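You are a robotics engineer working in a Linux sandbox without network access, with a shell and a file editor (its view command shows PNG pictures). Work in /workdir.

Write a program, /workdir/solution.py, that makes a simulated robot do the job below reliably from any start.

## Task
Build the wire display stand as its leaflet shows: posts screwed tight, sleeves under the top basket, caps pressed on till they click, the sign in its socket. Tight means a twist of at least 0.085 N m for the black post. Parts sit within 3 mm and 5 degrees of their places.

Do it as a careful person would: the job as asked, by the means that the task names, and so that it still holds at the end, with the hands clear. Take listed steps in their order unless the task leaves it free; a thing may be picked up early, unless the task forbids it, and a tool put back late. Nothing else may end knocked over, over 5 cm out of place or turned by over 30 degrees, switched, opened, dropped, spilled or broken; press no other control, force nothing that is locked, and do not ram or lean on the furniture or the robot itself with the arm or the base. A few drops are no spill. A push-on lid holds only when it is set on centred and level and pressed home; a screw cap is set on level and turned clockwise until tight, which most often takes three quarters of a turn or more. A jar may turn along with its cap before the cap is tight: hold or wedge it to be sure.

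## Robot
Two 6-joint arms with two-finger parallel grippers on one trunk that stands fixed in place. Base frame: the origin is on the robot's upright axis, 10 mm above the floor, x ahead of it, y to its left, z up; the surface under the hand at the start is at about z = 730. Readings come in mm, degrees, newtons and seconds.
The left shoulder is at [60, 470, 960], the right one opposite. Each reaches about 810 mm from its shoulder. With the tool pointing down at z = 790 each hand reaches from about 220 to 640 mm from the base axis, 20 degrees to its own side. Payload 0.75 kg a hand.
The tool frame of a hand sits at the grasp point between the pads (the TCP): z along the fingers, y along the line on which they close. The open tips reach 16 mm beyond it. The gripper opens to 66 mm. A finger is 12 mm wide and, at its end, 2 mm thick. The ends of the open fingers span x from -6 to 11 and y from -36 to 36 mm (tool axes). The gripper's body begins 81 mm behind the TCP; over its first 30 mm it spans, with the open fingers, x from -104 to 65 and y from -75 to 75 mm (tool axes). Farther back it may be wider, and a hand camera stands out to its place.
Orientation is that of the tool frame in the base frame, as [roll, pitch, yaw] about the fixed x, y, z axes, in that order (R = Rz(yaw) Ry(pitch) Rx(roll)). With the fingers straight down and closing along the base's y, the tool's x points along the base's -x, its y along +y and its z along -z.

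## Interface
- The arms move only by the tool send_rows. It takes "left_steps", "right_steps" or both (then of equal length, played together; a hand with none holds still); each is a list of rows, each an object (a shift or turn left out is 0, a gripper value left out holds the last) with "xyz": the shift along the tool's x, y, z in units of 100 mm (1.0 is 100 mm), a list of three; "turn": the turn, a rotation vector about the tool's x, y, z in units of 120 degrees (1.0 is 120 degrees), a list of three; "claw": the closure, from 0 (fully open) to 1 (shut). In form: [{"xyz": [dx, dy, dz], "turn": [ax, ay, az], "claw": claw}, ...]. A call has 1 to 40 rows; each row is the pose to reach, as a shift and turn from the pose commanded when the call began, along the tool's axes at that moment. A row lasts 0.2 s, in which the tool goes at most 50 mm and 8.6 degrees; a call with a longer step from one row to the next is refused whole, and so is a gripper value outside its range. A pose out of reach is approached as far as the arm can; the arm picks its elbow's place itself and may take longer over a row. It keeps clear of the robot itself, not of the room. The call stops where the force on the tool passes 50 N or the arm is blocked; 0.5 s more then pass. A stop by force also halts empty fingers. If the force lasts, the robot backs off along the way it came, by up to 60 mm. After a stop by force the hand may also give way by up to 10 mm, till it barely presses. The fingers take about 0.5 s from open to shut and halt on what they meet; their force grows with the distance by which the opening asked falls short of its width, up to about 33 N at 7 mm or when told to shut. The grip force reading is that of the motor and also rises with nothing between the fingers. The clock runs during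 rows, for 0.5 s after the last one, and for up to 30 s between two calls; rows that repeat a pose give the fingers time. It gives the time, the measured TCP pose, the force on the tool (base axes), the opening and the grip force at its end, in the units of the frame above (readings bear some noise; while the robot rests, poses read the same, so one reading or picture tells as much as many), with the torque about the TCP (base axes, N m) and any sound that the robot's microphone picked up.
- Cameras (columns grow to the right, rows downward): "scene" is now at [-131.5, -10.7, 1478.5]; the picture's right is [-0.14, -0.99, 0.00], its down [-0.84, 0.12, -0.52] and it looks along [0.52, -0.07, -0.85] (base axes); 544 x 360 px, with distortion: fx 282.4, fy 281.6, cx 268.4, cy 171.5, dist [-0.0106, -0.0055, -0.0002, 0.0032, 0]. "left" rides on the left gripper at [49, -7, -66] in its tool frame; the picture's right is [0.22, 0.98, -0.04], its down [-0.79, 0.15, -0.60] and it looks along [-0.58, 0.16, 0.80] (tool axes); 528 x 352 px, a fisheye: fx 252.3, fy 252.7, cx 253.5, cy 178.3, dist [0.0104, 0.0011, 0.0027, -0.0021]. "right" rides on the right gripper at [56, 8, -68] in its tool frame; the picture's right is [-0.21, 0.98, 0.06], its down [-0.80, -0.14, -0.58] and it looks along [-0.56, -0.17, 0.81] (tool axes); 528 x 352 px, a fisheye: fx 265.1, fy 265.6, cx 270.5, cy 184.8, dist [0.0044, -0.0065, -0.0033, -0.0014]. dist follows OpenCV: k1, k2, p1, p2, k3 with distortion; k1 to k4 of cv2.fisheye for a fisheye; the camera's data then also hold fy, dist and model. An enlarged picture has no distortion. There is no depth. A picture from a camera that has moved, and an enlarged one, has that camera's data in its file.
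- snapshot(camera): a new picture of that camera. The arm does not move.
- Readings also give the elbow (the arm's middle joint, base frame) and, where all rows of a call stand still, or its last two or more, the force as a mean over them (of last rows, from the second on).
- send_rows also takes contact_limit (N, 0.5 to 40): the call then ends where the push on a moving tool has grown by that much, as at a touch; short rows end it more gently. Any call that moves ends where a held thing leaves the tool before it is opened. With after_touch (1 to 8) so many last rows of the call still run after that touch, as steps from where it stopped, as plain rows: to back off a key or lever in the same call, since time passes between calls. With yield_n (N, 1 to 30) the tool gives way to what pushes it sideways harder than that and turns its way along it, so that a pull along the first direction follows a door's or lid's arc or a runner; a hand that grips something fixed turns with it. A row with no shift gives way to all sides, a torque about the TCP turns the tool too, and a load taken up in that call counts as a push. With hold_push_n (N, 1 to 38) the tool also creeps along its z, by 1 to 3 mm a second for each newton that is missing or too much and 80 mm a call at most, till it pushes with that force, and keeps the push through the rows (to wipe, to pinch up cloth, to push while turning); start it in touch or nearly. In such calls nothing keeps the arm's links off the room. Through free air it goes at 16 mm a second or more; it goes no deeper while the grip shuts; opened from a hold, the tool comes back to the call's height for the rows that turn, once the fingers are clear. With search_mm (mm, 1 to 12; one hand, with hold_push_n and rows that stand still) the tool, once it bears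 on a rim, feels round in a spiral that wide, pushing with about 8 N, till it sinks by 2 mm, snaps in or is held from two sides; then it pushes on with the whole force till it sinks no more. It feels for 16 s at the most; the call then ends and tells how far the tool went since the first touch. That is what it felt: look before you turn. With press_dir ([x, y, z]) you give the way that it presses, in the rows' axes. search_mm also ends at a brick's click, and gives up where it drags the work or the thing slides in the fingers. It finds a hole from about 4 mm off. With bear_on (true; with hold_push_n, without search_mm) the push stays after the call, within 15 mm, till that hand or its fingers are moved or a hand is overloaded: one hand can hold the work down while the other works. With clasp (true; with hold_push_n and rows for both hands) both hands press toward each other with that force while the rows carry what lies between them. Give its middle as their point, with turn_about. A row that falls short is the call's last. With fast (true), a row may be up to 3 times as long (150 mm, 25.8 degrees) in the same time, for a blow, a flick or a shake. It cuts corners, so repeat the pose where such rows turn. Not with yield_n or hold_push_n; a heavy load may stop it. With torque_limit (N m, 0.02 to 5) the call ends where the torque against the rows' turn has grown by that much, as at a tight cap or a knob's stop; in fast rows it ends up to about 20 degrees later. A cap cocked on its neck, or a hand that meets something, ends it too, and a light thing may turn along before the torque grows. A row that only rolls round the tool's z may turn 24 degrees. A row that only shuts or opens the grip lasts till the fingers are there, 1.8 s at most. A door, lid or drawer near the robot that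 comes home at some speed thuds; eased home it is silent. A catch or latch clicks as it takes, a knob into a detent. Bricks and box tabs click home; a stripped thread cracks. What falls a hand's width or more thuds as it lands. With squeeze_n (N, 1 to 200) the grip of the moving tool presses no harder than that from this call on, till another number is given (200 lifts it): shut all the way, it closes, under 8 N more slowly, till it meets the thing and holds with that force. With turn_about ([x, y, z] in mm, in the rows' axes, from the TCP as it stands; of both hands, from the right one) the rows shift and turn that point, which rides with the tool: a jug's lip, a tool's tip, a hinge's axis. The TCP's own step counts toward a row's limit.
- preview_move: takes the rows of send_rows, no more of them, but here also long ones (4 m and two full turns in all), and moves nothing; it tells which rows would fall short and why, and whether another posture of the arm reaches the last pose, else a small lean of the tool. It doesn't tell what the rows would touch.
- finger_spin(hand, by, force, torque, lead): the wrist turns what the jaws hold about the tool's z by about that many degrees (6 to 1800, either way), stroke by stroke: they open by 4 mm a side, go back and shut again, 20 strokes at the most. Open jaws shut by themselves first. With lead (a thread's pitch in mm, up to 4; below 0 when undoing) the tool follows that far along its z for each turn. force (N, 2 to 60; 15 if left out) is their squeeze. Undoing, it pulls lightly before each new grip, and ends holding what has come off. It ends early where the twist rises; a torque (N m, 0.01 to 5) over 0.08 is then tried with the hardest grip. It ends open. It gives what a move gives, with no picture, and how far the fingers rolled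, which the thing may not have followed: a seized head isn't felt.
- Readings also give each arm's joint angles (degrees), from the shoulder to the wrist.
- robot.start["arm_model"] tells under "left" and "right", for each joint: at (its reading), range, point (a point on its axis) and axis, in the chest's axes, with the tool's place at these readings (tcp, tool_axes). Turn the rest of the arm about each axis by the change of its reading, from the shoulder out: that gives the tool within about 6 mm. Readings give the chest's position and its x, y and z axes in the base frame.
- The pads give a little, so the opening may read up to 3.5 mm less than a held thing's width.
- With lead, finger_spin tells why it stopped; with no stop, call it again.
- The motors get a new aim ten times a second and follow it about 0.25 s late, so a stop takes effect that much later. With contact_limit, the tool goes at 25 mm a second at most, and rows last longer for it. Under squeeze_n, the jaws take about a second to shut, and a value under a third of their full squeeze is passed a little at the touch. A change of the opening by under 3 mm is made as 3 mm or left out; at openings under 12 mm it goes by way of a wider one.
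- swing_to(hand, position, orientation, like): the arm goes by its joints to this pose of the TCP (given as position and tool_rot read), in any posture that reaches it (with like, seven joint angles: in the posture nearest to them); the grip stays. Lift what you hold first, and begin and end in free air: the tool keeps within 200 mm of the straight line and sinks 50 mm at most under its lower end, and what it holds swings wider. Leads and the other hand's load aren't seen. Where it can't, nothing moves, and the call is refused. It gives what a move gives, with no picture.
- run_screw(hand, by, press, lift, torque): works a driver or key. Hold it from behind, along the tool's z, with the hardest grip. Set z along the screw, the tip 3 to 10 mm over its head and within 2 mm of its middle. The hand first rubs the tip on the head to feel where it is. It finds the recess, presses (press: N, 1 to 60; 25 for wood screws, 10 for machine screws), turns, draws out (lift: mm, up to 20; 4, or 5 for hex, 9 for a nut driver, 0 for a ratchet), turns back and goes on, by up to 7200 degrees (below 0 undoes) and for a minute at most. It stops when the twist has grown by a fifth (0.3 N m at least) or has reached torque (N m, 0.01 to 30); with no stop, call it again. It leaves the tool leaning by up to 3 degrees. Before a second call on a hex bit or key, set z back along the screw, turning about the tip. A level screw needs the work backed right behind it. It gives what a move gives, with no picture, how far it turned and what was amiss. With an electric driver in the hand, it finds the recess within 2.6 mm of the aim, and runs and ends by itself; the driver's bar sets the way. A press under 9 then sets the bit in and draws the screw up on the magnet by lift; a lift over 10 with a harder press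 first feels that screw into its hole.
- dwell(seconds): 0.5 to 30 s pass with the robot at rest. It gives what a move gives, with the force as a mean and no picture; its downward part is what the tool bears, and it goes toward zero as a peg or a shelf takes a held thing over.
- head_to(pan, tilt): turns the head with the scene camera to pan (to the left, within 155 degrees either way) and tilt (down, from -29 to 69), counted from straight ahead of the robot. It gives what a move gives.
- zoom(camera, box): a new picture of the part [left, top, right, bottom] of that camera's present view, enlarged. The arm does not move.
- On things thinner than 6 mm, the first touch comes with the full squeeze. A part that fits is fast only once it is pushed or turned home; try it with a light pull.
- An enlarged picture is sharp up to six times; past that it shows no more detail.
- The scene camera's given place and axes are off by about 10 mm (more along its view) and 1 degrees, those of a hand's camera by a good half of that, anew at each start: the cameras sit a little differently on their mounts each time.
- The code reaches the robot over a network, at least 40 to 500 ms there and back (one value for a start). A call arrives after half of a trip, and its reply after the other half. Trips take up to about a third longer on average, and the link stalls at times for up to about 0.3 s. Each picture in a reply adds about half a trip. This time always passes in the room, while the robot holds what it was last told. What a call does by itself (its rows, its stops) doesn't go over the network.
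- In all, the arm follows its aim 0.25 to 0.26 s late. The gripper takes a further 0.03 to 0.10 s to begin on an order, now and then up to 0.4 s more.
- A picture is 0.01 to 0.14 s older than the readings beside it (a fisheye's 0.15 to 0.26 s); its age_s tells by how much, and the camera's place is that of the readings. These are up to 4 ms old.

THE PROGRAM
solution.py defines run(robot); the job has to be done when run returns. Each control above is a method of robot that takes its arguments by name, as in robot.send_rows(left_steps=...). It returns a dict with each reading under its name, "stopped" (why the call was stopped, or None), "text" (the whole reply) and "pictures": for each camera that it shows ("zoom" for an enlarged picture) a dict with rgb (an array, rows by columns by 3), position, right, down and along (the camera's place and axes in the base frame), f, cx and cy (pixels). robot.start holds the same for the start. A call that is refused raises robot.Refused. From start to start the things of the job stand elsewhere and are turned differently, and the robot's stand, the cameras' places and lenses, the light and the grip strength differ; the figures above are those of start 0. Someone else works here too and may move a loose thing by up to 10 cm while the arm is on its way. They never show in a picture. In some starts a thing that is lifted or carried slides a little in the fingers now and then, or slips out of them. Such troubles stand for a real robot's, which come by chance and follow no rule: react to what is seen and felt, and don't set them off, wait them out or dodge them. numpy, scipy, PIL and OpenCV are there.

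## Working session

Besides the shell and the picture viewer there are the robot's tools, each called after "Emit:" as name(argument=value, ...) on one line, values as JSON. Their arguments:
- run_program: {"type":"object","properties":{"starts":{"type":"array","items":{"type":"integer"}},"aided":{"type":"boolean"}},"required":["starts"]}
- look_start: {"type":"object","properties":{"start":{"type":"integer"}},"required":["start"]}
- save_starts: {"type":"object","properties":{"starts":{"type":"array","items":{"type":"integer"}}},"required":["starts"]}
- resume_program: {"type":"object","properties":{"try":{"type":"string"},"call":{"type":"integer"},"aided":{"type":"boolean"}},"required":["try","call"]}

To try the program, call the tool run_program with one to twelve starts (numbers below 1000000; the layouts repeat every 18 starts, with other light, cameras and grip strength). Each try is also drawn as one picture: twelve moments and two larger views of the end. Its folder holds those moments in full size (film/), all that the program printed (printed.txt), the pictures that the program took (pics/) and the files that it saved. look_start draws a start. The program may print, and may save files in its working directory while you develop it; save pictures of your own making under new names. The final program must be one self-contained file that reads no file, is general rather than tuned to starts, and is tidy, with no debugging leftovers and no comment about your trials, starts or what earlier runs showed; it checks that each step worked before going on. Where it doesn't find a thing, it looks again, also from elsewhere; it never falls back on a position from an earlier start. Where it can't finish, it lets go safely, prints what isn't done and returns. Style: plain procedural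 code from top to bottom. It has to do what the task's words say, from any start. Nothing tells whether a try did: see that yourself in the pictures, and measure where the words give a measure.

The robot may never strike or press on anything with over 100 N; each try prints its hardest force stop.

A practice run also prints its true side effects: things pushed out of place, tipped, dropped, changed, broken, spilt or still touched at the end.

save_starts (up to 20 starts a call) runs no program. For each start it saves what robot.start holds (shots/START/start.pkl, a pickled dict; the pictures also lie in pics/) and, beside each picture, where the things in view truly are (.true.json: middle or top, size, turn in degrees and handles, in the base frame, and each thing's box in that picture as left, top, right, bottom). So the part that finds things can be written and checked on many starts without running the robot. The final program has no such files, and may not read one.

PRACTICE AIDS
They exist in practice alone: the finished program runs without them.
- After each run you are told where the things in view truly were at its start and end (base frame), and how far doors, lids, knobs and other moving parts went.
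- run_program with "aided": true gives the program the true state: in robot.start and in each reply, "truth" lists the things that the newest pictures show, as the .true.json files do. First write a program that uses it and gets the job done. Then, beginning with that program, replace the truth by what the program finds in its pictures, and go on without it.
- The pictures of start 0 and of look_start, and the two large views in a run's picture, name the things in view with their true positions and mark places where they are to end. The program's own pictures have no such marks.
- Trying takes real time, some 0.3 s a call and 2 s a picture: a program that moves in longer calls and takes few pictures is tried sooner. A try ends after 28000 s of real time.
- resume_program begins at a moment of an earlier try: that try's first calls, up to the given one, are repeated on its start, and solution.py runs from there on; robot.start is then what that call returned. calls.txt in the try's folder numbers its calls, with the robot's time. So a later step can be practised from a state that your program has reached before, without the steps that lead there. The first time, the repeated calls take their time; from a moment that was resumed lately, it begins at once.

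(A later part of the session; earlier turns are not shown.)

```bash
cd /workdir; cat src/vis.py
```

```text
# ---------------------------------------------------------------- pictures

# Cross sections of a finger: z, least and most x, inner and outer y from the pad.
FINGER_SECTIONS = np.array([[16.5, -3.5, 8.5, 0, 2.5], [-5, -10, 14, 0, 11], [-55, -26, 27, 4, 31], [-75, -28, 29, 4, 37]])


def middle_pixel(pic):
    return np.array([pic["cx"], pic["cy"]]) - (0.75 if pic.get("model") == "fisheye" else 0.5)


def project(pic, points):
    """Pixels of points given in the camera's frame."""
    x, y, z = points[..., 0], points[..., 1], points[..., 2]
    if pic.get("model") == "fisheye":
        off = np.maximum(np.hypot(x, y), 1e-9)
        angle = np.minimum(np.arctan2(off, z), 1.45)
        gain = angle * np.polyval(np.append(pic["dist"][::-1], 1.0), angle ** 2) / off
    else:
        gain = 1.0 / np.maximum(z, 0.15 * np.hypot(x, y) + 1e-9)
    return np.stack([pic["f"] * gain * x, pic.get("fy", pic["f"]) * gain * y], -1) + middle_pixel(pic)


def rays(pic, pixels):
    """Unit directions, in the camera's frame, through these pixels."""
    pixels = np.asarray(pixels, float) - middle_pixel(pic)
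    x, y = pixels[..., 0] / pic["f"], pixels[..., 1] / pic.get("fy", pic["f"])
    if pic.get("model") != "fisheye":
        return unit(np.stack([x, y, np.ones_like(x)], -1))
    angle = bent = np.maximum(np.hypot(x, y), 1e-9)
    for _ in range(6):
        angle = bent / np.polyval(np.append(pic["dist"][::-1], 1.0), np.minimum(angle, 1.45) ** 2)
    return np.stack([np.sin(angle) * x / bent, np.sin(angle) * y / bent, np.cos(angle)], -1)


def pixels_of(pic, points):
    return project(pic, apply(inverse(pic["pose"]), points))


def points_at_height(pic, pixels, height):
    ways = rays(pic, pixels) @ pic["pose"][:3, :3].T
    return pic["pose"][:3, 3] + ways * (height - pic["pose"][2, 3]) / np.minimum(ways[..., 2:], -1e-3)


def sample(image, pixels, outside=None):
    """The image's values at these pixels; beyond its border, the given value or else the nearest one."""
    flat = np.asarray(pixels, np.float32).reshape(-1, 2)
    padded = np.zeros((-(-max(len(flat), 1) // 1000) * 1000, 2), np.float32)
    padded[:len(flat)] = flat
    out = cv2.remap(image, padded.reshape(-1, 1000, 2), None, cv2.INTER_LINEAR, borderValue=outside or 0,
                    borderMode=cv2.BORDER_REPLICATE if outside is None else cv2.BORDER_CONSTANT)
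    return out.reshape((-1,) + image.shape[2:])[:len(flat)].reshape(np.shape(pixels)[:-1] + image.shape[2:])


def disc(radius):
    return cv2.getStructuringElement(cv2.MORPH_ELLIPSE, (2 * int(radius) + 1,) * 2)


def hidden_pixels(pic, mount):
    """Mask of the hand's own fingers and of the fisheye's dark corners."""
    mask = np.zeros(pic["rgb"].shape[:2], np.uint8)
    if pic.get("model") == "fisheye":
        mask = cv2.circle(mask + 255, (int(pic["cx"]), int(pic["cy"])), 262, 0, -1)
    for side in (1, -1):
        for first, last in zip(FINGER_SECTIONS, FINGER_SECTIONS[1:]):
            points = [[x, side * (pic["width"] / 2 + y), z] for z, least, most, *ys in np.linspace(first, last, 6)
                      for x in np.linspace(least, most, 4) for y in ys]
            pixels = np.round(project(pic, apply(inverse(mount), points))).astype(np.int32)
            cv2.fillConvexPoly(mask, cv2.convexHull(pixels), 255)
    return cv2.dilate(mask, disc(1 + pic["f"] / 150))


def locate_camera(job, pic):
    arm = job[pic["hand"]]
    pic["tool"] = forward(pic["hand"], pic["q"] + joint_errors(arm["errors"], pic["gravity"], pic["way"]))
    pic["pose"] = pic["tool"] @ arm["mount"]
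    pic["hidden"] = hidden_pixels(pic, arm["mount"])
    for ball in placed_balls(inverse(pic["pose"]), pic["other arm"]):
        if ball[2] > 1.5 * ball[3]:
            pixels = project(pic, ball[:3] + 1.15 * ball[3] * unit(grid(*[(-1, 0, 1)] * 3)))
            cv2.fillConvexPoly(pic["hidden"], cv2.convexHull(np.round(pixels).astype(np.int32)), 255)
    return pic


def take_picture(job, hand, points=None, least=45):
    """A picture from a hand's camera: the whole view, or enlarged round the given points."""
    arm = job[hand]
    rest(job)
    if points is None:
        pic = job["robot"].snapshot(camera=hand)["pictures"][hand]
    else:
        size = np.array(arm["lens"]["rgb"].shape[1::-1])
        pixels = project(arm["lens"], apply(inverse(true_tool(job, hand) @ arm["mount"]), np.reshape(points, (-1, 3))))
        pixels = np.clip(pixels, 0, size)
        half = np.clip(np.ptp(pixels, axis=0).max() / 2 + 12, least, 140)
        middle = np.clip((pixels.min(0) + pixels.max(0)) / 2, half + np.array([30, 0]), size - half - [30, 0])
        pic = job["robot"].zoom(camera=hand, box=[int(v) for v in (*(middle - half), *(middle + half))])["pictures"]["zoom"]
    pic["n"] = job["robot"].n  #dev
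    other = OTHER[hand]
    pic["other arm"] = arm_balls(other, true_joints(job, other), hand_balls(job, other, job[other]["width"]))
    return locate_camera(job, dict(pic, hand=hand, **{key: arm[key] for key in ("q", "way", "gravity", "width")}))


def tints(pic):
    """The picture's colours as shares of the blue table's, which takes out exposure and colour cast."""
    if "tints" not in pic:
        colours = cv2.GaussianBlur(pic["rgb"].astype(np.float32), (0, 0), 0.6) + 2
        some = colours[::4, ::4][pic["hidden"][::4, ::4] == 0]
        blue = some[(some[:, 2] > 1.14 * some[:, 0]) & (some[:, 2] > 0.9 * some[:, 1]) & (some[:, 2] > 62)]
        if len(blue) < 0.03 * len(some):
            blue = np.percentile(some, 85, axis=0, keepdims=True) * [0.45, 0.6, 0.8]
        pic["tints"] = colours / np.percentile(blue, 60, axis=0).astype(np.float32)
    return pic["tints"]


# ---------------------------------------------------------------- fitting shapes made of round rods to pictures

def moved(frame, rods):
    return np.hstack([apply(frame, rods[:, :3]), apply(frame, rods[:, 3:6]), rods[:, 6:]])


def circle_axes(rods):
    axis = unit(rods[:, 3:6] - rods[:, :3])
    across = unit(np.cross(axis, rods[:, :3] + [1e-4, 2e-4, 0.0]))
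    return axis, across, np.cross(axis, across)


def silhouette(pic, shape, frame, fine=1):
    """Mask of the pixels that a shape covers at this pose in the camera's frame."""
    mask = np.zeros(np.array(pic["rgb"].shape[:2]) * fine, np.uint8)
    rods = moved(frame, shape[0])
    pieces = [apply(frame, np.linspace(line[:-1], line[1:], 5).reshape(-1, 3)) for line, _ in shape[1]]
    _, across, toward = circle_axes(rods)
    turn = np.linspace(0, 2 * np.pi, 28, endpoint=False)[:, None]
    for one, ring in zip(rods, across[:, None] * np.cos(turn) + toward[:, None] * np.sin(turn)):
        t = np.linspace(0, 1, 2 + int(length(one[3:6] - one[:3]) / 30))[:, None, None]
        points = one[:3] + t * (one[3:6] - one[:3]) + ring * (one[6] + t * (one[7] - one[6]))
        pieces += list(np.hstack([points[:-1], points[1:]]))
    for points in pieces:
        if points[:, 2].min() > 5:
            pixels = np.round(((project(pic, points) + 0.5) * fine - 0.5) * 8).astype(np.int32)
            cv2.fillConvexPoly(mask, cv2.convexHull(pixels), 255, shift=3)
    return mask


def outline(pic, rods):
    """Points, tangents and outward normals along the contours of rods, as the camera sees them."""
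    axis, across, toward = circle_axes(rods)
    span = length(rods[:, 3:6] - rods[:, :3])
    spacing = 2.5 * length(rods[:, :3] + rods[:, 3:6]) / pic["f"]
    slope = (rods[:, 7] - rods[:, 6]) / span
    level = -np.sum(rods[:, :3] * axis, axis=1)
    lean = (rods[:, 6] + slope * level) / np.maximum(-np.sum(rods[:, :3] * toward, axis=1), 1e-6)
    pieces = []
    counts = np.clip(np.round(span / spacing), 0, 70).astype(int)
    i = np.repeat(np.arange(len(rods)), counts)
    t = np.concatenate([(np.arange(n) + 0.5) / max(n, 1) for n in counts])[:, None]
    s = np.clip(lean[i], -1, 1)[:, None]
    for side in (1.0, -1.0):
        out = side * across[i] * np.sqrt(1 - s ** 2) + toward[i] * s
        points = rods[i, :3] + t * span[i, None] * axis[i] + out * (rods[i, 6:7] + t * (rods[i, 7:8] - rods[i, 6:7]))
        pieces.append((points, unit(axis[i] + out * slope[i, None]), out, np.abs(lean[i]) < 1))
    counts = np.where(rods[:, 6] > 3.0, np.clip(2 * np.pi * rods[:, 6] / spacing, 16, 120), 0).astype(int)
    i = np.repeat(np.arange(len(rods)), counts)
    turn = np.concatenate([2 * np.pi * (np.arange(n) + 0.5) / max(n, 1) for n in counts])[:, None]
    out = across[i] * np.cos(turn) + toward[i] * np.sin(turn)
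    for end, sign in ((0, -1.0), (1, 1.0)):
        points = rods[i, 3 * end:3 * end + 3] + out * rods[i, 6 + end, None]
        face_seen, wall_seen = sign * (level[i] - end * span[i]) > 0, np.sin(turn[:, 0]) > lean[i]
        pieces.append((points, np.cross(axis[i], out), out + sign * axis[i], face_seen != wall_seen))
    points, tangents, outward, real = (np.concatenate(piece) for piece in zip(*pieces))
    normals = unit(np.cross(points, tangents))
    normals *= np.sign(np.sum(normals * outward, axis=1))[:, None]
    return points[real], tangents[real], normals[real]


def contour_pixels(pic, points, tangents, normals):
    """Pixels of contour points, the outward direction there, and the pixels to a millimetre."""
    pixels = project(pic, points)
    along = unit(project(pic, points + 0.1 * tangents) - pixels)
    out = np.stack([-along[:, 1], along[:, 0]], -1)
    gain = np.sum(out * (project(pic, points + 0.1 * normals) - pixels), axis=1) * 10
    return pixels, out * np.sign(gain)[:, None], np.abs(gain)


def visible_outline(pic, shape, frame, hidden):
    """The points of a shape's contour and of its faces' edges that are in view, with tangents and normals."""
    pieces = [np.zeros((3, 0, 3))]
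    if len(shape[0]):
        contour = np.array(outline(pic, moved(frame, shape[0])))
        pixels, out, _ = contour_pixels(pic, *contour)
        own = silhouette(pic, shape, frame, 2)
        pieces.append(contour[:, np.all([sample(own, (pixels + gap * out) * 2 + 0.5) < 100 for gap in (1.5, 3.0)], axis=0)])
    for line, faces in shape[1]:
        line = apply(frame, line)
        for first, last in zip(line, line[1:]):
            if np.sum(faces @ frame[:3, :3].T @ unit(first) < (0.0 if faces[1].any() else -0.12)) == 1:
                count = 1 + int(length(project(pic, last) - project(pic, first)) / 5)
                points = first + (last - first) * (np.arange(count)[:, None] + 0.5) / count
                tangents = np.tile(unit(last - first), (count, 1))
                pieces.append(np.array([points, tangents, unit(np.cross(points, tangents))]))
    contour = np.concatenate(pieces, axis=1)
    pixels, out, _ = contour_pixels(pic, *contour)
    keep = (contour[0, :, 2] > 15) & np.all((pixels > 4) & (pixels < np.array(hidden.shape[::-1]) - 5), axis=1)
    return contour[:, keep & (sample(hidden, pixels + 2 * out) < 100) & (sample(hidden, pixels - out) < 100)]


def find_edges(pic, image, points, tangents, normals, reach, contrast=0.03):
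    """For each contour point, the plane through the camera and the nearest edge, and that edge's strength.

    In an image with one channel an edge is a rise outward; with more channels it is any change.
    """
    pixels, out, gain = contour_pixels(pic, points, tangents, normals)
    steps = np.arange(-np.ceil(reach) - 1.5, np.ceil(reach) + 1.6, 0.5)
    profile = sample(image, pixels[:, None] + steps[:, None] * out[:, None])
    rise = (profile[:, 4:] + profile[:, 3:-1] - profile[:, 1:-3] - profile[:, :-4]) / 3
    rise = length(rise) if rise.ndim == 3 else rise
    before, here, after = rise[:, :-2], rise[:, 1:-1], rise[:, 2:]
    peak = (here >= before) & (here > after) & (here > contrast)
    best = np.argmax(peak * np.sqrt(np.abs(here)) * np.exp(-0.5 * (steps[3:-3] / (0.8 * reach)) ** 2), axis=1)
    row = np.arange(len(points))
    a, b, c = before[row, best], here[row, best], after[row, best]
    offset = steps[3:-3][best] + 0.25 * np.clip((a - c) / np.minimum(a - 2 * b + c, -1e-9), -1, 1)
    planes = unit(np.cross(rays(pic, pixels + offset[:, None] * out), tangents))
    planes *= (np.sign(np.sum(planes * normals, axis=1)) * gain)[:, None]
    return planes, peak[row, best] * np.clip(b / (3 * contrast), 0, 1)


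def fit_shape(pic, image, shape, frame, doubt, reaches, hidden=None, start=None):
    """Move a shape from its expected pose (frame, in the camera's) till its contours lie on the image's edges.

    doubt is the covariance of that pose: turns, then shifts, in the shape's own axes. Returns the pose
    found, what the picture alone tells of it (an inverse covariance), and how many points found their edge.
    """
    expected, frame = frame, frame if start is None else start
    trust = np.linalg.inv(doubt)
    blur = max(0.5, pic["f"] / length(frame[:3, 3]) * 0.12)
    for turn, reach in enumerate(reaches):
        if turn in (0, len(reaches) - 2):
            points, tangents, normals = visible_outline(pic, shape, frame, pic["hidden"] if hidden is None else hidden)
            if len(points) < 10:
                return {"pose": expected, "told": np.zeros((6, 6)), "share": 0.0, "count": 0}
            local = apply(inverse(frame), points), tangents @ frame[:3, :3], normals @ frame[:3, :3]
        planes, found = find_edges(pic, image, apply(frame, local[0]), local[1] @ frame[:3, :3].T,
                                   local[2] @ frame[:3, :3].T, max(reach, 3 * blur))
        swell = 0.0
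        for spread in np.maximum(reach * np.array([0.7, 0.4, 0.25]), blur):
            error = np.sum(planes * apply(frame, local[0]), axis=1) + swell
            weight = found / (1 + (error / spread) ** 2) ** 2 / (1 + 4 * spread ** 2)
            turned = planes @ frame[:3, :3]
            slopes = np.hstack([np.radians(np.cross(local[0], turned)), turned, np.ones((len(error), 1))])
            told, pull = slopes.T @ (slopes * weight[:, None]), slopes.T @ (weight * error)
            told[6, 6] += 2.0 / blur ** 2
            change = inverse(expected) @ frame
            pull += np.append(trust @ np.append(vector_of(change[:3, :3]), change[:3, 3]), 2.0 / blur ** 2 * swell)
            step = -np.linalg.solve(told + np.pad(trust, (0, 1)), pull)
            frame = frame @ pose(rot_of(step[:3]), step[3:6])
            swell += step[6]
    good = found * (np.abs(np.sum(planes * apply(frame, local[0]), axis=1) + swell) < 1.6 * blur)
    pic.setdefault("dbg", []).append((project(pic, apply(frame, local[0])), good > 0, swell))  #dev
    pic["close"] = np.mean(found * np.exp(-((np.sum(planes * apply(frame, local[0]), axis=1) + swell) / 0.9) ** 2))  #dev
    return {"pose": frame, "told": told[:6, :6] - np.outer(told[:6, 6], told[6, :6]) / told[6, 6],
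            "share": good.mean(), "count": good.sum()}


def motion_in(frame):
    """The matrix that carries a small turn and shift over into the axes of the given frame."""
    back = frame[:3, :3].T
    return np.block([[back, np.zeros((3, 3))], [back @ np.radians(np.cross(np.eye(3), frame[:3, 3])).T, back]])


def doubt_of(degrees, millimetres, frame=np.eye(4)):
    """Covariance of a thing's pose from turns and shifts of the axes in which it has the given frame."""
    return motion_in(frame) * np.append(np.broadcast_to(degrees, 3), np.broadcast_to(millimetres, 3)) ** 2.0 @ motion_in(frame).T


def search_shape(pic, image, shape, frame, doubt, hidden):
    """Among poses that the doubt allows, the one whose contours lie best on edges."""
    chance = np.random.default_rng(3)
    points, _, normals = visible_outline(pic, shape, frame, np.zeros_like(hidden))
    if len(points) < 10:
        return frame
    some = chance.permutation(len(points))[:160]
    gain = pic["f"] / np.median(length(points))
    points, normals = apply(inverse(frame), points[some]), normals[some] @ frame[:3, :3]
    slopes = np.hstack([np.radians(np.cross(points, normals)), normals])
    spread = np.sqrt(np.mean(np.sum(slopes @ doubt * slopes, axis=1)))
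    root, best = np.linalg.cholesky(doubt), np.zeros((20, 6))
    for width in 1.2 * 0.5 ** np.arange(max(1, np.log2(spread / 0.12))):
        gap = np.clip(0.35 * width * spread, 1.5 / gain, 2.5 + 1.5 / gain)
        smooth = cv2.GaussianBlur(image, (0, 0), 0.6 * gap * gain)
        draws = np.vstack([best, np.repeat(best, 30, axis=0) + width * chance.normal(size=(600, 6))])
        frames = frame @ pose(rot_of((draws @ root.T)[:, :3]), (draws @ root.T)[:, 3:])
        outer, inner = (project(pic, apply(frames, points + side * gap * normals)) for side in (1, -1))
        rise = sample(smooth, outer) - sample(smooth, inner)
        strength = np.tanh((length(rise) if rise.ndim == 3 else 2 * rise) / 0.6)
        scores = np.where(sample(hidden, inner, 255) < 100, strength, 0.2).mean(-1) - 0.004 * np.sum(draws ** 2, axis=1)
        best = draws[np.argsort(-scores)[:20]]
    return frames[np.argmax(scores)]


def covered_by(job, pic, things):
    """Mask of the pixels that the hand's fingers or these things take up."""
    mask = np.zeros_like(pic["hidden"])
    for thing in things:
        mask |= silhouette(pic, shape_of(job, thing["kind"]), inverse(pic["pose"]) @ thing["pose"])
    return pic["hidden"] | cv2.dilate(mask, disc(2 + pic["f"] / 250))


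def measure(job, pic, thing, doubt):
    """Fit a thing to a picture near where it is thought to be, leaving out what stands in front of it.

    The base is fitted together with the black parts that are fast on it.
    """
    def distance(one):
        return length(outer_points(job, one).mean(0) - pic["pose"][:3, 3]) - 100 * (one["state"] == "held")

    rods, lines = shape_of(job, thing["kind"])
    joined = [part for part in things_of(job, "post", "basket") if part["state"] == "fitted" and thing is job["base"]]
    for part in joined:
        rods = np.vstack([rods, moved(inverse(thing["pose"]) @ part["pose"], rods_of(job, part["kind"]))])
    in_front = [other for other in things_of(job, "basket", *WANTED) if not any(other is one for one in joined + [thing])
                and other["state"] != "lost" and distance(other) < distance(thing) + 150 * (thing["kind"] not in WANTED)]
    hidden = covered_by(job, pic, in_front)
    image = tints(pic) if thing["kind"] in WANTED else tints(pic).max(-1)
    frame = inverse(pic["pose"]) @ thing["pose"]
    start = search_shape(pic, image, (rods, lines), frame, doubt, hidden)
    wires_off = (0, -1, 1) if thing["kind"] not in WANTED and doubt[3, 3] > 16 else (0,)
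    fit = max((fit_shape(pic, image, (rods, lines), frame, doubt, (6, 4, 2.5, 1.5, 1.5), hidden,
                         start @ shift([wires * WIRE_PITCH * job["scale"], 0, 0])) for wires in wires_off), key=lambda fit: fit["share"])
    return dict(fit, pose=pic["pose"] @ fit["pose"])
```

```bash
cd /workdir; cat src/plan.py
```

```text
# ---------------------------------------------------------------- planning how to take and set down things

OPENING = {"post": 34.0, "sleeve": 38.0, "cap": 35.0, "sign": 22.0, "base": 16.0, "basket": 18.0}
LIFT = {"post": 42.0, "sleeve": 26.0, "cap": 22.0, "sign": 30.0, "base": 30.0, "basket": 36.0}
GRASP_HEIGHT = {"post": POST_LENGTH - 13, "sleeve": 17.5, "cap": 9.0, "sign": SIGN_TOP - 13, "base": SHELF_HEIGHT + 21.7,
                "basket": 21.7}
PAD_DEPTH = {"post": 6.0, "sleeve": 8.5, "cap": 10.5, "sign": 5.0, "base": 7.5, "basket": -1.0}
ENTRY = {"post": STUD_TOP - STUD_FOOT, "sleeve": POST_LENGTH - RING_TOP, "basket": POST_LENGTH - RING_TOP - FLANGE,
         "cap": 10.0, "sign": 21.0}
LOOK_GAP = 18.0
RELAY_COST = 5.0
PASSING_COST = 3.0


def seat(job, kind, corner=0, base=None):
    """Where a part sits in the finished stand."""
    shelf = UP * (STUD_FOOT + RING_TOP + FLANGE)
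    place = {"post": CORNERS[corner] + UP * STUD_FOOT, "sleeve": CORNERS[corner] + UP * (STUD_FOOT + RING_TOP),
             "cap": CORNERS[corner] + UP * (STUD_FOOT + POST_LENGTH - ENTRY["cap"]),
             "basket": shelf, "sign": shelf + SOCKET - UP * ENTRY["sign"]}
    if kind == "sign" and job["basket"]["state"] == "fitted":
        base = job["basket"]["pose"] @ shift(-shelf * job["scale"])
    return (job["work"] if base is None else base) @ shift(place[kind] * job["scale"])


def later_obstacles(job, kind, ignore=(), corner=None):
    """What will stand in the way when a part of this kind goes on, but for the post at the given corner."""
    frames = [("base", job["work"])] + [("post", seat(job, "post", k)) for k in range(4) if k != corner and kind != "post"]
    if kind == "basket":
        frames += [("sleeve", seat(job, "sleeve", k)) for k in range(4)]
    else:
        frames.append(("basket", seat(job, "basket") if kind in ("cap", "sign") else job["work"] @ job["parking"]))
    gone = things_of(job, "base", "basket") + [thing for thing in job["things"] if kind != "post"
                                               and (thing["kind"] == "post" or thing["state"] == "fitted")]
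    return obstacles(job, gone + list(ignore)) + [one for kind, frame in frames for one in thing_prisms(job, kind, frame)]


def pads_of(kind):
    return np.array([2.5, 0.0, PAD_DEPTH[kind]])


def holds_of(job, kind):
    """The poses that a thing may have in the tool's frame, and how awkward each is."""
    if kind in ROUND:
        ways = grid((0,), (0,), (0,), np.arange(-60, 61, 4), (0,))
    elif kind == "sign":
        ways = grid((0, -19, 19, -38, 38), (0,), (0,), np.arange(-56, 57, 4), (0,))
    elif kind == "base":
        ways = grid((-110, 110), (0,), (90, 270), np.arange(-48, 49, 8), np.arange(-30, 31, 10))
    else:
        ways = np.vstack([grid(xs, (y,), headings, np.arange(-52, 53, 4), (0,))
                          for xs, y, headings in (((-110, 110), 0, (90, 270)), ((0,), -60, (0, 180)))])
    x, y, heading, tilt, lean = ways.T
    tools = pose(rot_z(heading) @ rot_x(lean) @ tool_rot(0, tilt), np.stack([x, y, 0 * x + GRASP_HEIGHT[kind]], -1) * job["scale"])
    return shift(pads_of(kind)) @ inverse(tools), (kind == "sign") * (x / 25) ** 2 + (lean / 22) ** 2


def twins_of(kind, step=5):
    """The turns that leave a thing as it was."""
    return pose(rot_z(np.arange(0, 360, step if kind in ROUND else 180 if kind == "sign" else 360)))


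def posture_cost(q):
    """How badly a posture suits fine work: a low shoulder, a stretched elbow, a straight wrist, a rolled forearm or hand."""
    return (np.maximum(q[..., 1] - 60, 0) ** 2 / 60 + np.maximum(45 - q[..., 2], 0) ** 2 / 300
            + np.maximum(30 - np.abs(q[..., 4]), 0) ** 2 / 150 + (q[..., 3] / 55) ** 2 + (q[..., 5] / 170) ** 2)


def stance_costs(job, hand, kind, frames, holds, lift, prisms, least_gap=2.5):
    """Cost of taking or leaving a thing at these poses in these holds; infinite where the arm cannot get there and up again."""
    tools = frames @ inverse(holds)
    costs = np.full(tools.shape[:-2], np.inf)
    tilt = 180 - tilt_of(tools)
    good = (tilt < 62) & (length(apply(tools, -HAND_LENGTH * UP) - SHOULDER[hand]) < length(UPPER_ARM) + FOREARM)
    q = joints_for(hand, np.stack([tools[good], shift(lift * UP) @ tools[good]], 1))
    reached = (np.ptp(q, axis=1).max(-1, initial=0) < 50) & (q[:, 0, 1] - job[hand]["errors"][1] < JOINT_HIGH[1] + 1)
    good[good], q = reached, q[reached]
    balls = arm_balls(hand, q, hand_balls(job, hand, OPENING[kind]))
    gap = ball_gaps(balls, [one for one in prisms if one[-1] > job["table"] + BOARD_TOP + 1]).min((1, 2), initial=100)
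    over_table = (balls[:, 0, :, 2] - balls[:, 0, :, 3] + np.where(balls[:, 0, :, 3] < 8, 100, -2)) - job["table"]
    gap = np.minimum(gap, over_table.min(-1, initial=100)) - least_gap
    spare = SHOULDER_STRENGTH - gravity_torques(hand, q[:, 0], WEIGHT[kind], np.broadcast_to(holds, tools.shape)[good][:, :3, 3])[:, 1]
    strain = 3 * np.maximum(1 - spare, 0) ** 2
    sight = np.insert(np.linspace(job[hand]["mount"][:3, 3], pads_of(kind), 10)[1:7], 3, 7.0, axis=1)
    strain += 1.5 * (ball_gaps(placed_balls(tools[good], sight), prisms).min(-1, initial=100) < 0)
    costs[good] = np.where(gap > 0, posture_cost(q).max(-1, initial=0) + strain + 60 / (np.abs(gap) + 4) ** 2, np.inf)
    return costs + (tilt / 45) ** 2 + (tilt / 48) ** 4


def lift_of(job, kind, frames):
    """How far a thing has to go straight up from these poses to be free."""
    height = np.min(frames[..., 2, 3]) - job["table"]
    if kind == "basket" and height > 25 and np.min(length(frames[..., :2, 3] - job["work"][:2, 3])) < 60:
        return (STUD_FOOT + POST_LENGTH) * job["scale"] + LOOK_GAP - height
    return ENTRY[kind] + LOOK_GAP if height > 45 else LIFT[kind]


def hold_costs(job, hand, kind, frames, prisms, step=5):
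    """For each twin of a thing at these poses and each hold on it, the cost of taking or leaving it there."""
    holds, awkward = holds_of(job, kind)
    if kind in ROUND and np.min(frames[..., 2, 3]) > job["table"] + 45:
        awkward = np.maximum(holds[:, 0, 2] + 0.25, 0) ** 2 * 6
    twins = frames[..., None, None, :, :] @ twins_of(kind, step)[:, None]
    return stance_costs(job, hand, kind, twins, holds, lift_of(job, kind, frames), prisms) + awkward


def least_costs(job, kind, frames, prisms, step=5):
    """For each hand and each hold, the least cost of taking or leaving a thing at these poses."""
    return np.array([hold_costs(job, hand, kind, frames, prisms, step).min(-2) for hand in HANDS])


def seat_costs(job, kind, corner=None):
    return least_costs(job, kind, seat(job, kind, corner or 0), later_obstacles(job, kind, (), corner))


def passing_costs(job, kind, giver, onward, prisms):
    """For each hold of the giver, the cost of handing a thing over in the air, both tools' poses, and the taker's hold."""
    holds, taker = holds_of(job, kind)[0], OTHER[giver]
    x, y, z, yaw = grid((270, 340, 410), (-80, 0, 80), (130, 240), np.arange(0, 360, 15)).T
    frames = pose(rot_z(yaw), np.stack([x, y, z + job["table"]], -1))
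    frames = frames[ball_gaps(placed_balls(frames, thing_balls(job, kind)), prisms).min(-1) > 25]
    giving = stance_costs(job, giver, kind, frames[:, None], holds, LIFT[kind], prisms, 15.0)
    givers = placed_balls(inverse(holds), hand_balls(job, giver, OPENING[kind]))[:, :, None]
    best = [(np.inf, None)] * len(holds)
    for hold in np.argsort(onward)[:min(40, np.isfinite(onward).sum())]:
        for tool in twins_of(kind) @ inverse(holds[hold]):
            takers = np.vstack(placed_balls(shift(np.outer((-1, 0, 1), LIFT[kind] * UP)) @ tool, hand_balls(job, taker, OPENING[kind])))
            gap = (length(givers[..., :3] - takers[:, :3]) - givers[..., 3] - takers[:, 3]).min((1, 2))
            costs = giving + stance_costs(job, taker, kind, frames, inverse(tool), LIFT[kind], prisms, 15.0)[:, None]
            total = np.where(gap > 8, costs.min(0) / 2 + onward[hold] + PASSING_COST + 200 / gap ** 2, np.inf)
            best = [old if old[0] <= cost else (cost, (frame @ inverse(given), frame @ tool, hold))
                    for old, cost, frame, given in zip(best, total, frames[costs.argmin(0)], holds)]
    return best


def plan_fetch(job, thing, onward, now, later=None, hands=HANDS):
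    """The cheapest way to get a thing in hand, given the onward cost of each hand and hold.

    With later obstacles given, it may go by way of the other hand.
    """
    plans = []
    for passing in (False, True):
        for hand in hands:
            costs = hold_costs(job, hand, thing["kind"], thing["pose"], now)
            last = HANDS.index(OTHER[hand] if passing else hand)
            if not passing:
                ways = [(cost, (None, None, hold)) for hold, cost in enumerate(onward[last])]
            elif later and costs.min() + PASSING_COST + onward[last].min() < min(plan["cost"] for plan in plans):
                ways = passing_costs(job, thing["kind"], hand, onward[last], later)
            else:
                continue
            costs = costs + [way[0] for way in ways]
            twin, hold = np.unravel_index(costs.argmin(), costs.shape)
            giver, taker, last_hold = ways[hold][1] or (None, None, 0)
            tool = thing["pose"] @ twins_of(thing["kind"])[twin] @ inverse(holds_of(job, thing["kind"])[0][hold])
            plans.append({"cost": costs.min(), "hand": hand, "tool": tool, "giver": giver, "taker": taker, "hold": (last, last_hold)})
    return min(plans, key=lambda plan: plan["cost"])


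def table_spots(job, kind, places, prisms):
    """Poses (from x, y, yaw) in which a thing stands firm on the table or the board, and the room round each."""
    frames = pose(rot_z(places[:, 2]), np.insert(places[:, :2], 2, job["table"], axis=1))
    corners = CORNERS * job["scale"]
    feet = apply(frames, corners * (kind not in ROUND))
    centre, half = job["board"]
    outside = (np.abs(apply(inverse(centre), feet)[..., :2]) - half).max(-1)
    heights = np.where(outside > 17, 0.0, np.where(outside < -14, BOARD_TOP, np.nan))
    firm = (heights @ [1, -1, 1, -1] == 0) & (apply(inverse(job["corner"]), feet)[..., :2].min((1, 2)) > 12)
    slope = np.degrees(heights[firm] @ corners[:, :2] / np.sum(corners[:, :2] ** 2, axis=0))
    frames = frames[firm] @ pose(rot_y(-slope[:, 0]) @ rot_x(slope[:, 1]), heights[firm].mean(1)[:, None] * UP)
    room = ball_gaps(placed_balls(frames, thing_balls(job, kind)), [one for one in prisms if one[-1] > job["table"] + BOARD_TOP + 1])
    return frames, np.minimum(room.min(-1), apply(inverse(job["corner"]), feet[firm])[..., :2].min((1, 2)) - 8)


def plan_relay(job, thing, onward, reserved=()):
    """The cheapest way to bring a small part to a spot on the table from where it can go on."""
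    kind = thing["kind"]
    now, later = obstacles(job, [thing]), later_obstacles(job, kind, [thing])
    first = least_costs(job, kind, thing["pose"], now)
    spots, room = table_spots(job, kind, grid(np.arange(290, 700, 14), np.arange(-400, 460, 14), (0,)), now + later + list(reserved))
    spots, costs = spots[room > 8], 250 / room[room > 8] ** 2
    crowded = np.maximum(40 - ball_gaps(np.insert(spots[:, :3, 3] + 130 * UP, 3, 60, axis=1), now + later), 0) / 30
    far = np.array([np.maximum(length(spots[:, :2, 3] - SHOULDER[hand][:2]) - 580, 0) ** 2 / 9000 for hand in HANDS])
    rough = costs + crowded + sum((far + np.minimum(leg.min(1), 50)[:, None]).min(0) for leg in (first, onward))
    order = np.argsort(rough - 0.5 * np.random.default_rng(0).gumbel(size=len(rough)))
    best = {"cost": np.inf}
    for some in np.array_split(order[:120], 4):
        if len(some) and best["cost"] > RELAY_COST + first.min():
            leaving = least_costs(job, kind, spots[some], later, 20) + onward[:, None]
            total = least_costs(job, kind, spots[some], now, 20) + (costs[some] + leaving.min((0, 2)))[:, None]
            plan = plan_fetch(job, thing, total.min(1), now)
            best = min(best, dict(plan, spot=spots[some[total.argmin(1)[plan["hold"]]]]), key=lambda plan: plan["cost"])
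    return best


def plan_parking(job):
    """The cheapest way to lay the basket across the base, such that it can later be lifted out and set on the posts."""
    basket = job["basket"]
    turn, y = grid((-90, 90), (0, -10, -20)).T
    parkings = pose(rot_z(turn), np.outer(y, [0, 1, 0]) + UP * (SHELF_HEIGHT + 23.5) * job["scale"])
    now, spots = obstacles(job, [basket]), job["base"]["pose"] @ parkings
    leaving = least_costs(job, "basket", job["work"] @ parkings, later_obstacles(job, "basket")) + seat_costs(job, "basket")[:, None]
    total = least_costs(job, "basket", spots, now) + leaving.min((0, 2))[:, None]
    plan = plan_fetch(job, basket, total.min(1), now)
    return dict(plan, spot=spots[total.argmin(1)[plan["hold"]]])


def plan_slide(job, prisms):
    """The way along the table by which the base, with the basket on it, is best slid to its work place, and the hold for it."""
    start = job["base"]["pose"]
    gap, share = pose_gap(job["work"], start), np.linspace(0, 1, 21)
    aside, turn = grid(np.arange(-60, 61, 10), np.arange(-20, 21, 5)).T[..., None] * 4 * share * (1 - share)
    paths = pose(rot_z(yaw_of(start) + gap[5] * share + turn),
                 start[:3, 3] + np.outer(share, gap[:3]) + aside[..., None] * unit(np.cross(UP, gap[:3])))
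    balls = np.vstack([thing_balls(job, "base"), placed_balls(job["parking"], thing_balls(job, "basket"))])
    room = ball_gaps(placed_balls(paths, balls), prisms[1:]).min(-1)
    room = (room + np.maximum(16 - room[0, 0] - 80 * share, 0)).min(1)
    costs = np.where(room > 3, 60 / room ** 2, np.inf) + (aside[:, 10] / 60) ** 2 + (turn[:, 10] / 20) ** 2
    some, plans = np.argsort(costs)[:16], []
    for hand in HANDS:
        ends = sum(hold_costs(job, hand, "base", end, prisms + thing_prisms(job, "basket", end @ job["parking"]))[0]
                   for end in (start, job["work"]))
        holds = holds_of(job, "base")[0][np.argsort(ends)[:30]]
        between = stance_costs(job, hand, "base", paths[some, 4:-1:4, None], holds, 0.0, prisms).max(1)
        total = (np.sort(ends)[:30] + between) / 2 + costs[some, None]
        path, hold = np.unravel_index(total.argmin(), total.shape)
        plans.append({"cost": total.min(), "hand": hand, "tool": start @ inverse(holds[hold]), "path": paths[some[path]]})
    return min(plans, key=lambda plan: plan["cost"])


def upright_over(hand, frames):
    """The tool's pose with the fingers pointing down the z axis of these frames, at their origin."""
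    return frames @ pose(tool_rot(bearing(hand, frames[..., :3, 3]) - yaw_of(frames), 0.0))


def upright_costs(job, base):
    """For each hand and each corner, the cost of standing upright over the post."""
    tops = np.stack([seat(job, "cap", corner, base) @ shift(28 * UP) for corner in range(4)])
    return np.nan_to_num([posture_cost(joints_for(hand, upright_over(hand, tops))) for hand in HANDS], nan=np.inf)


def choose_work_place(job):
    """Settle on the pose for the base at which all the parts are best put on."""
    sign = things_of(job, "sign")[0]
    fixed = obstacles(job, things_of(job, "base", "basket", "sleeve", "cap"))
    frames, room = table_spots(job, "base", grid(np.arange(330, 520, 6), np.arange(-280, 260, 6), np.arange(-115, -64, 5)), fixed)
    frames, room = frames[room > 6], room[room > 6]
    costs = upright_costs(job, frames).min(0).sum(0) + ((yaw_of(frames) + 90) / 25) ** 2 + 60 / room ** 2 + 2 * tilt_of(frames)
    from_left = length(apply(frames, CORNERS * job["scale"])[..., :2] - SHOULDER["left"][:2])
    costs += np.sum(np.maximum(from_left - 640, 0) ** 2, axis=1) / 5000 + (frames[:, 1, 3] / 110) ** 2
    for part in things_of(job, "sleeve", "cap"):
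        costs += 0.4 * np.all(np.abs(apply(inverse(frames), part["pose"][:3, 3])[:, :2]) < [135, 85], axis=1)
    choices = [(np.inf, None, None)]
    while costs.min(initial=np.inf) + 3 < min(choice[0] for choice in choices) and len(choices) < 30:
        job["work"], cost = frames[costs.argmin()], costs.min()
        costs[length(apply(frames, CORNERS) - apply(job["work"], CORNERS)).max(-1) < 16] = np.inf
        onward = seat_costs(job, "sign")
        cost += min(plan_fetch(job, sign, onward, later_obstacles(job, "sign", job["things"]))["cost"], onward.min() + 10 * PASSING_COST)
        if cost + 3 < min(choice[0] for choice in choices):
            parking = plan_parking(job)
            job["parking"] = inverse(job["base"]["pose"]) @ parking["spot"]
            choices.append((cost + parking["cost"] / 4 + plan_slide(job, fixed)["cost"], job["work"], job["parking"]))
    cost, job["work"], job["parking"] = min(choices, key=lambda choice: choice[0])
    if cost == np.inf:
        raise Trouble("there is no place for the base where the hands reach all its corners")


def pairings(job, kind, corners):
    """Share out the loose parts of a kind among the corners: part, corner, and the cost of carrying it straight there."""
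    parts = [part for part in things_of(job, kind) if part["state"] == "loose"]
    if len(parts) < len(corners):
        raise Trouble("a %s is missing" % kind)
    first = np.array([least_costs(job, kind, part["pose"], later_obstacles(job, kind, [part])) for part in parts])
    costs = (first[:, None] + [seat_costs(job, kind, corner) for corner in corners]).min((2, 3))
    return [(parts[i], corners[j], costs[i, j]) for i, j in zip(*linear_sum_assignment(np.minimum(costs, 2 * RELAY_COST)))]
```

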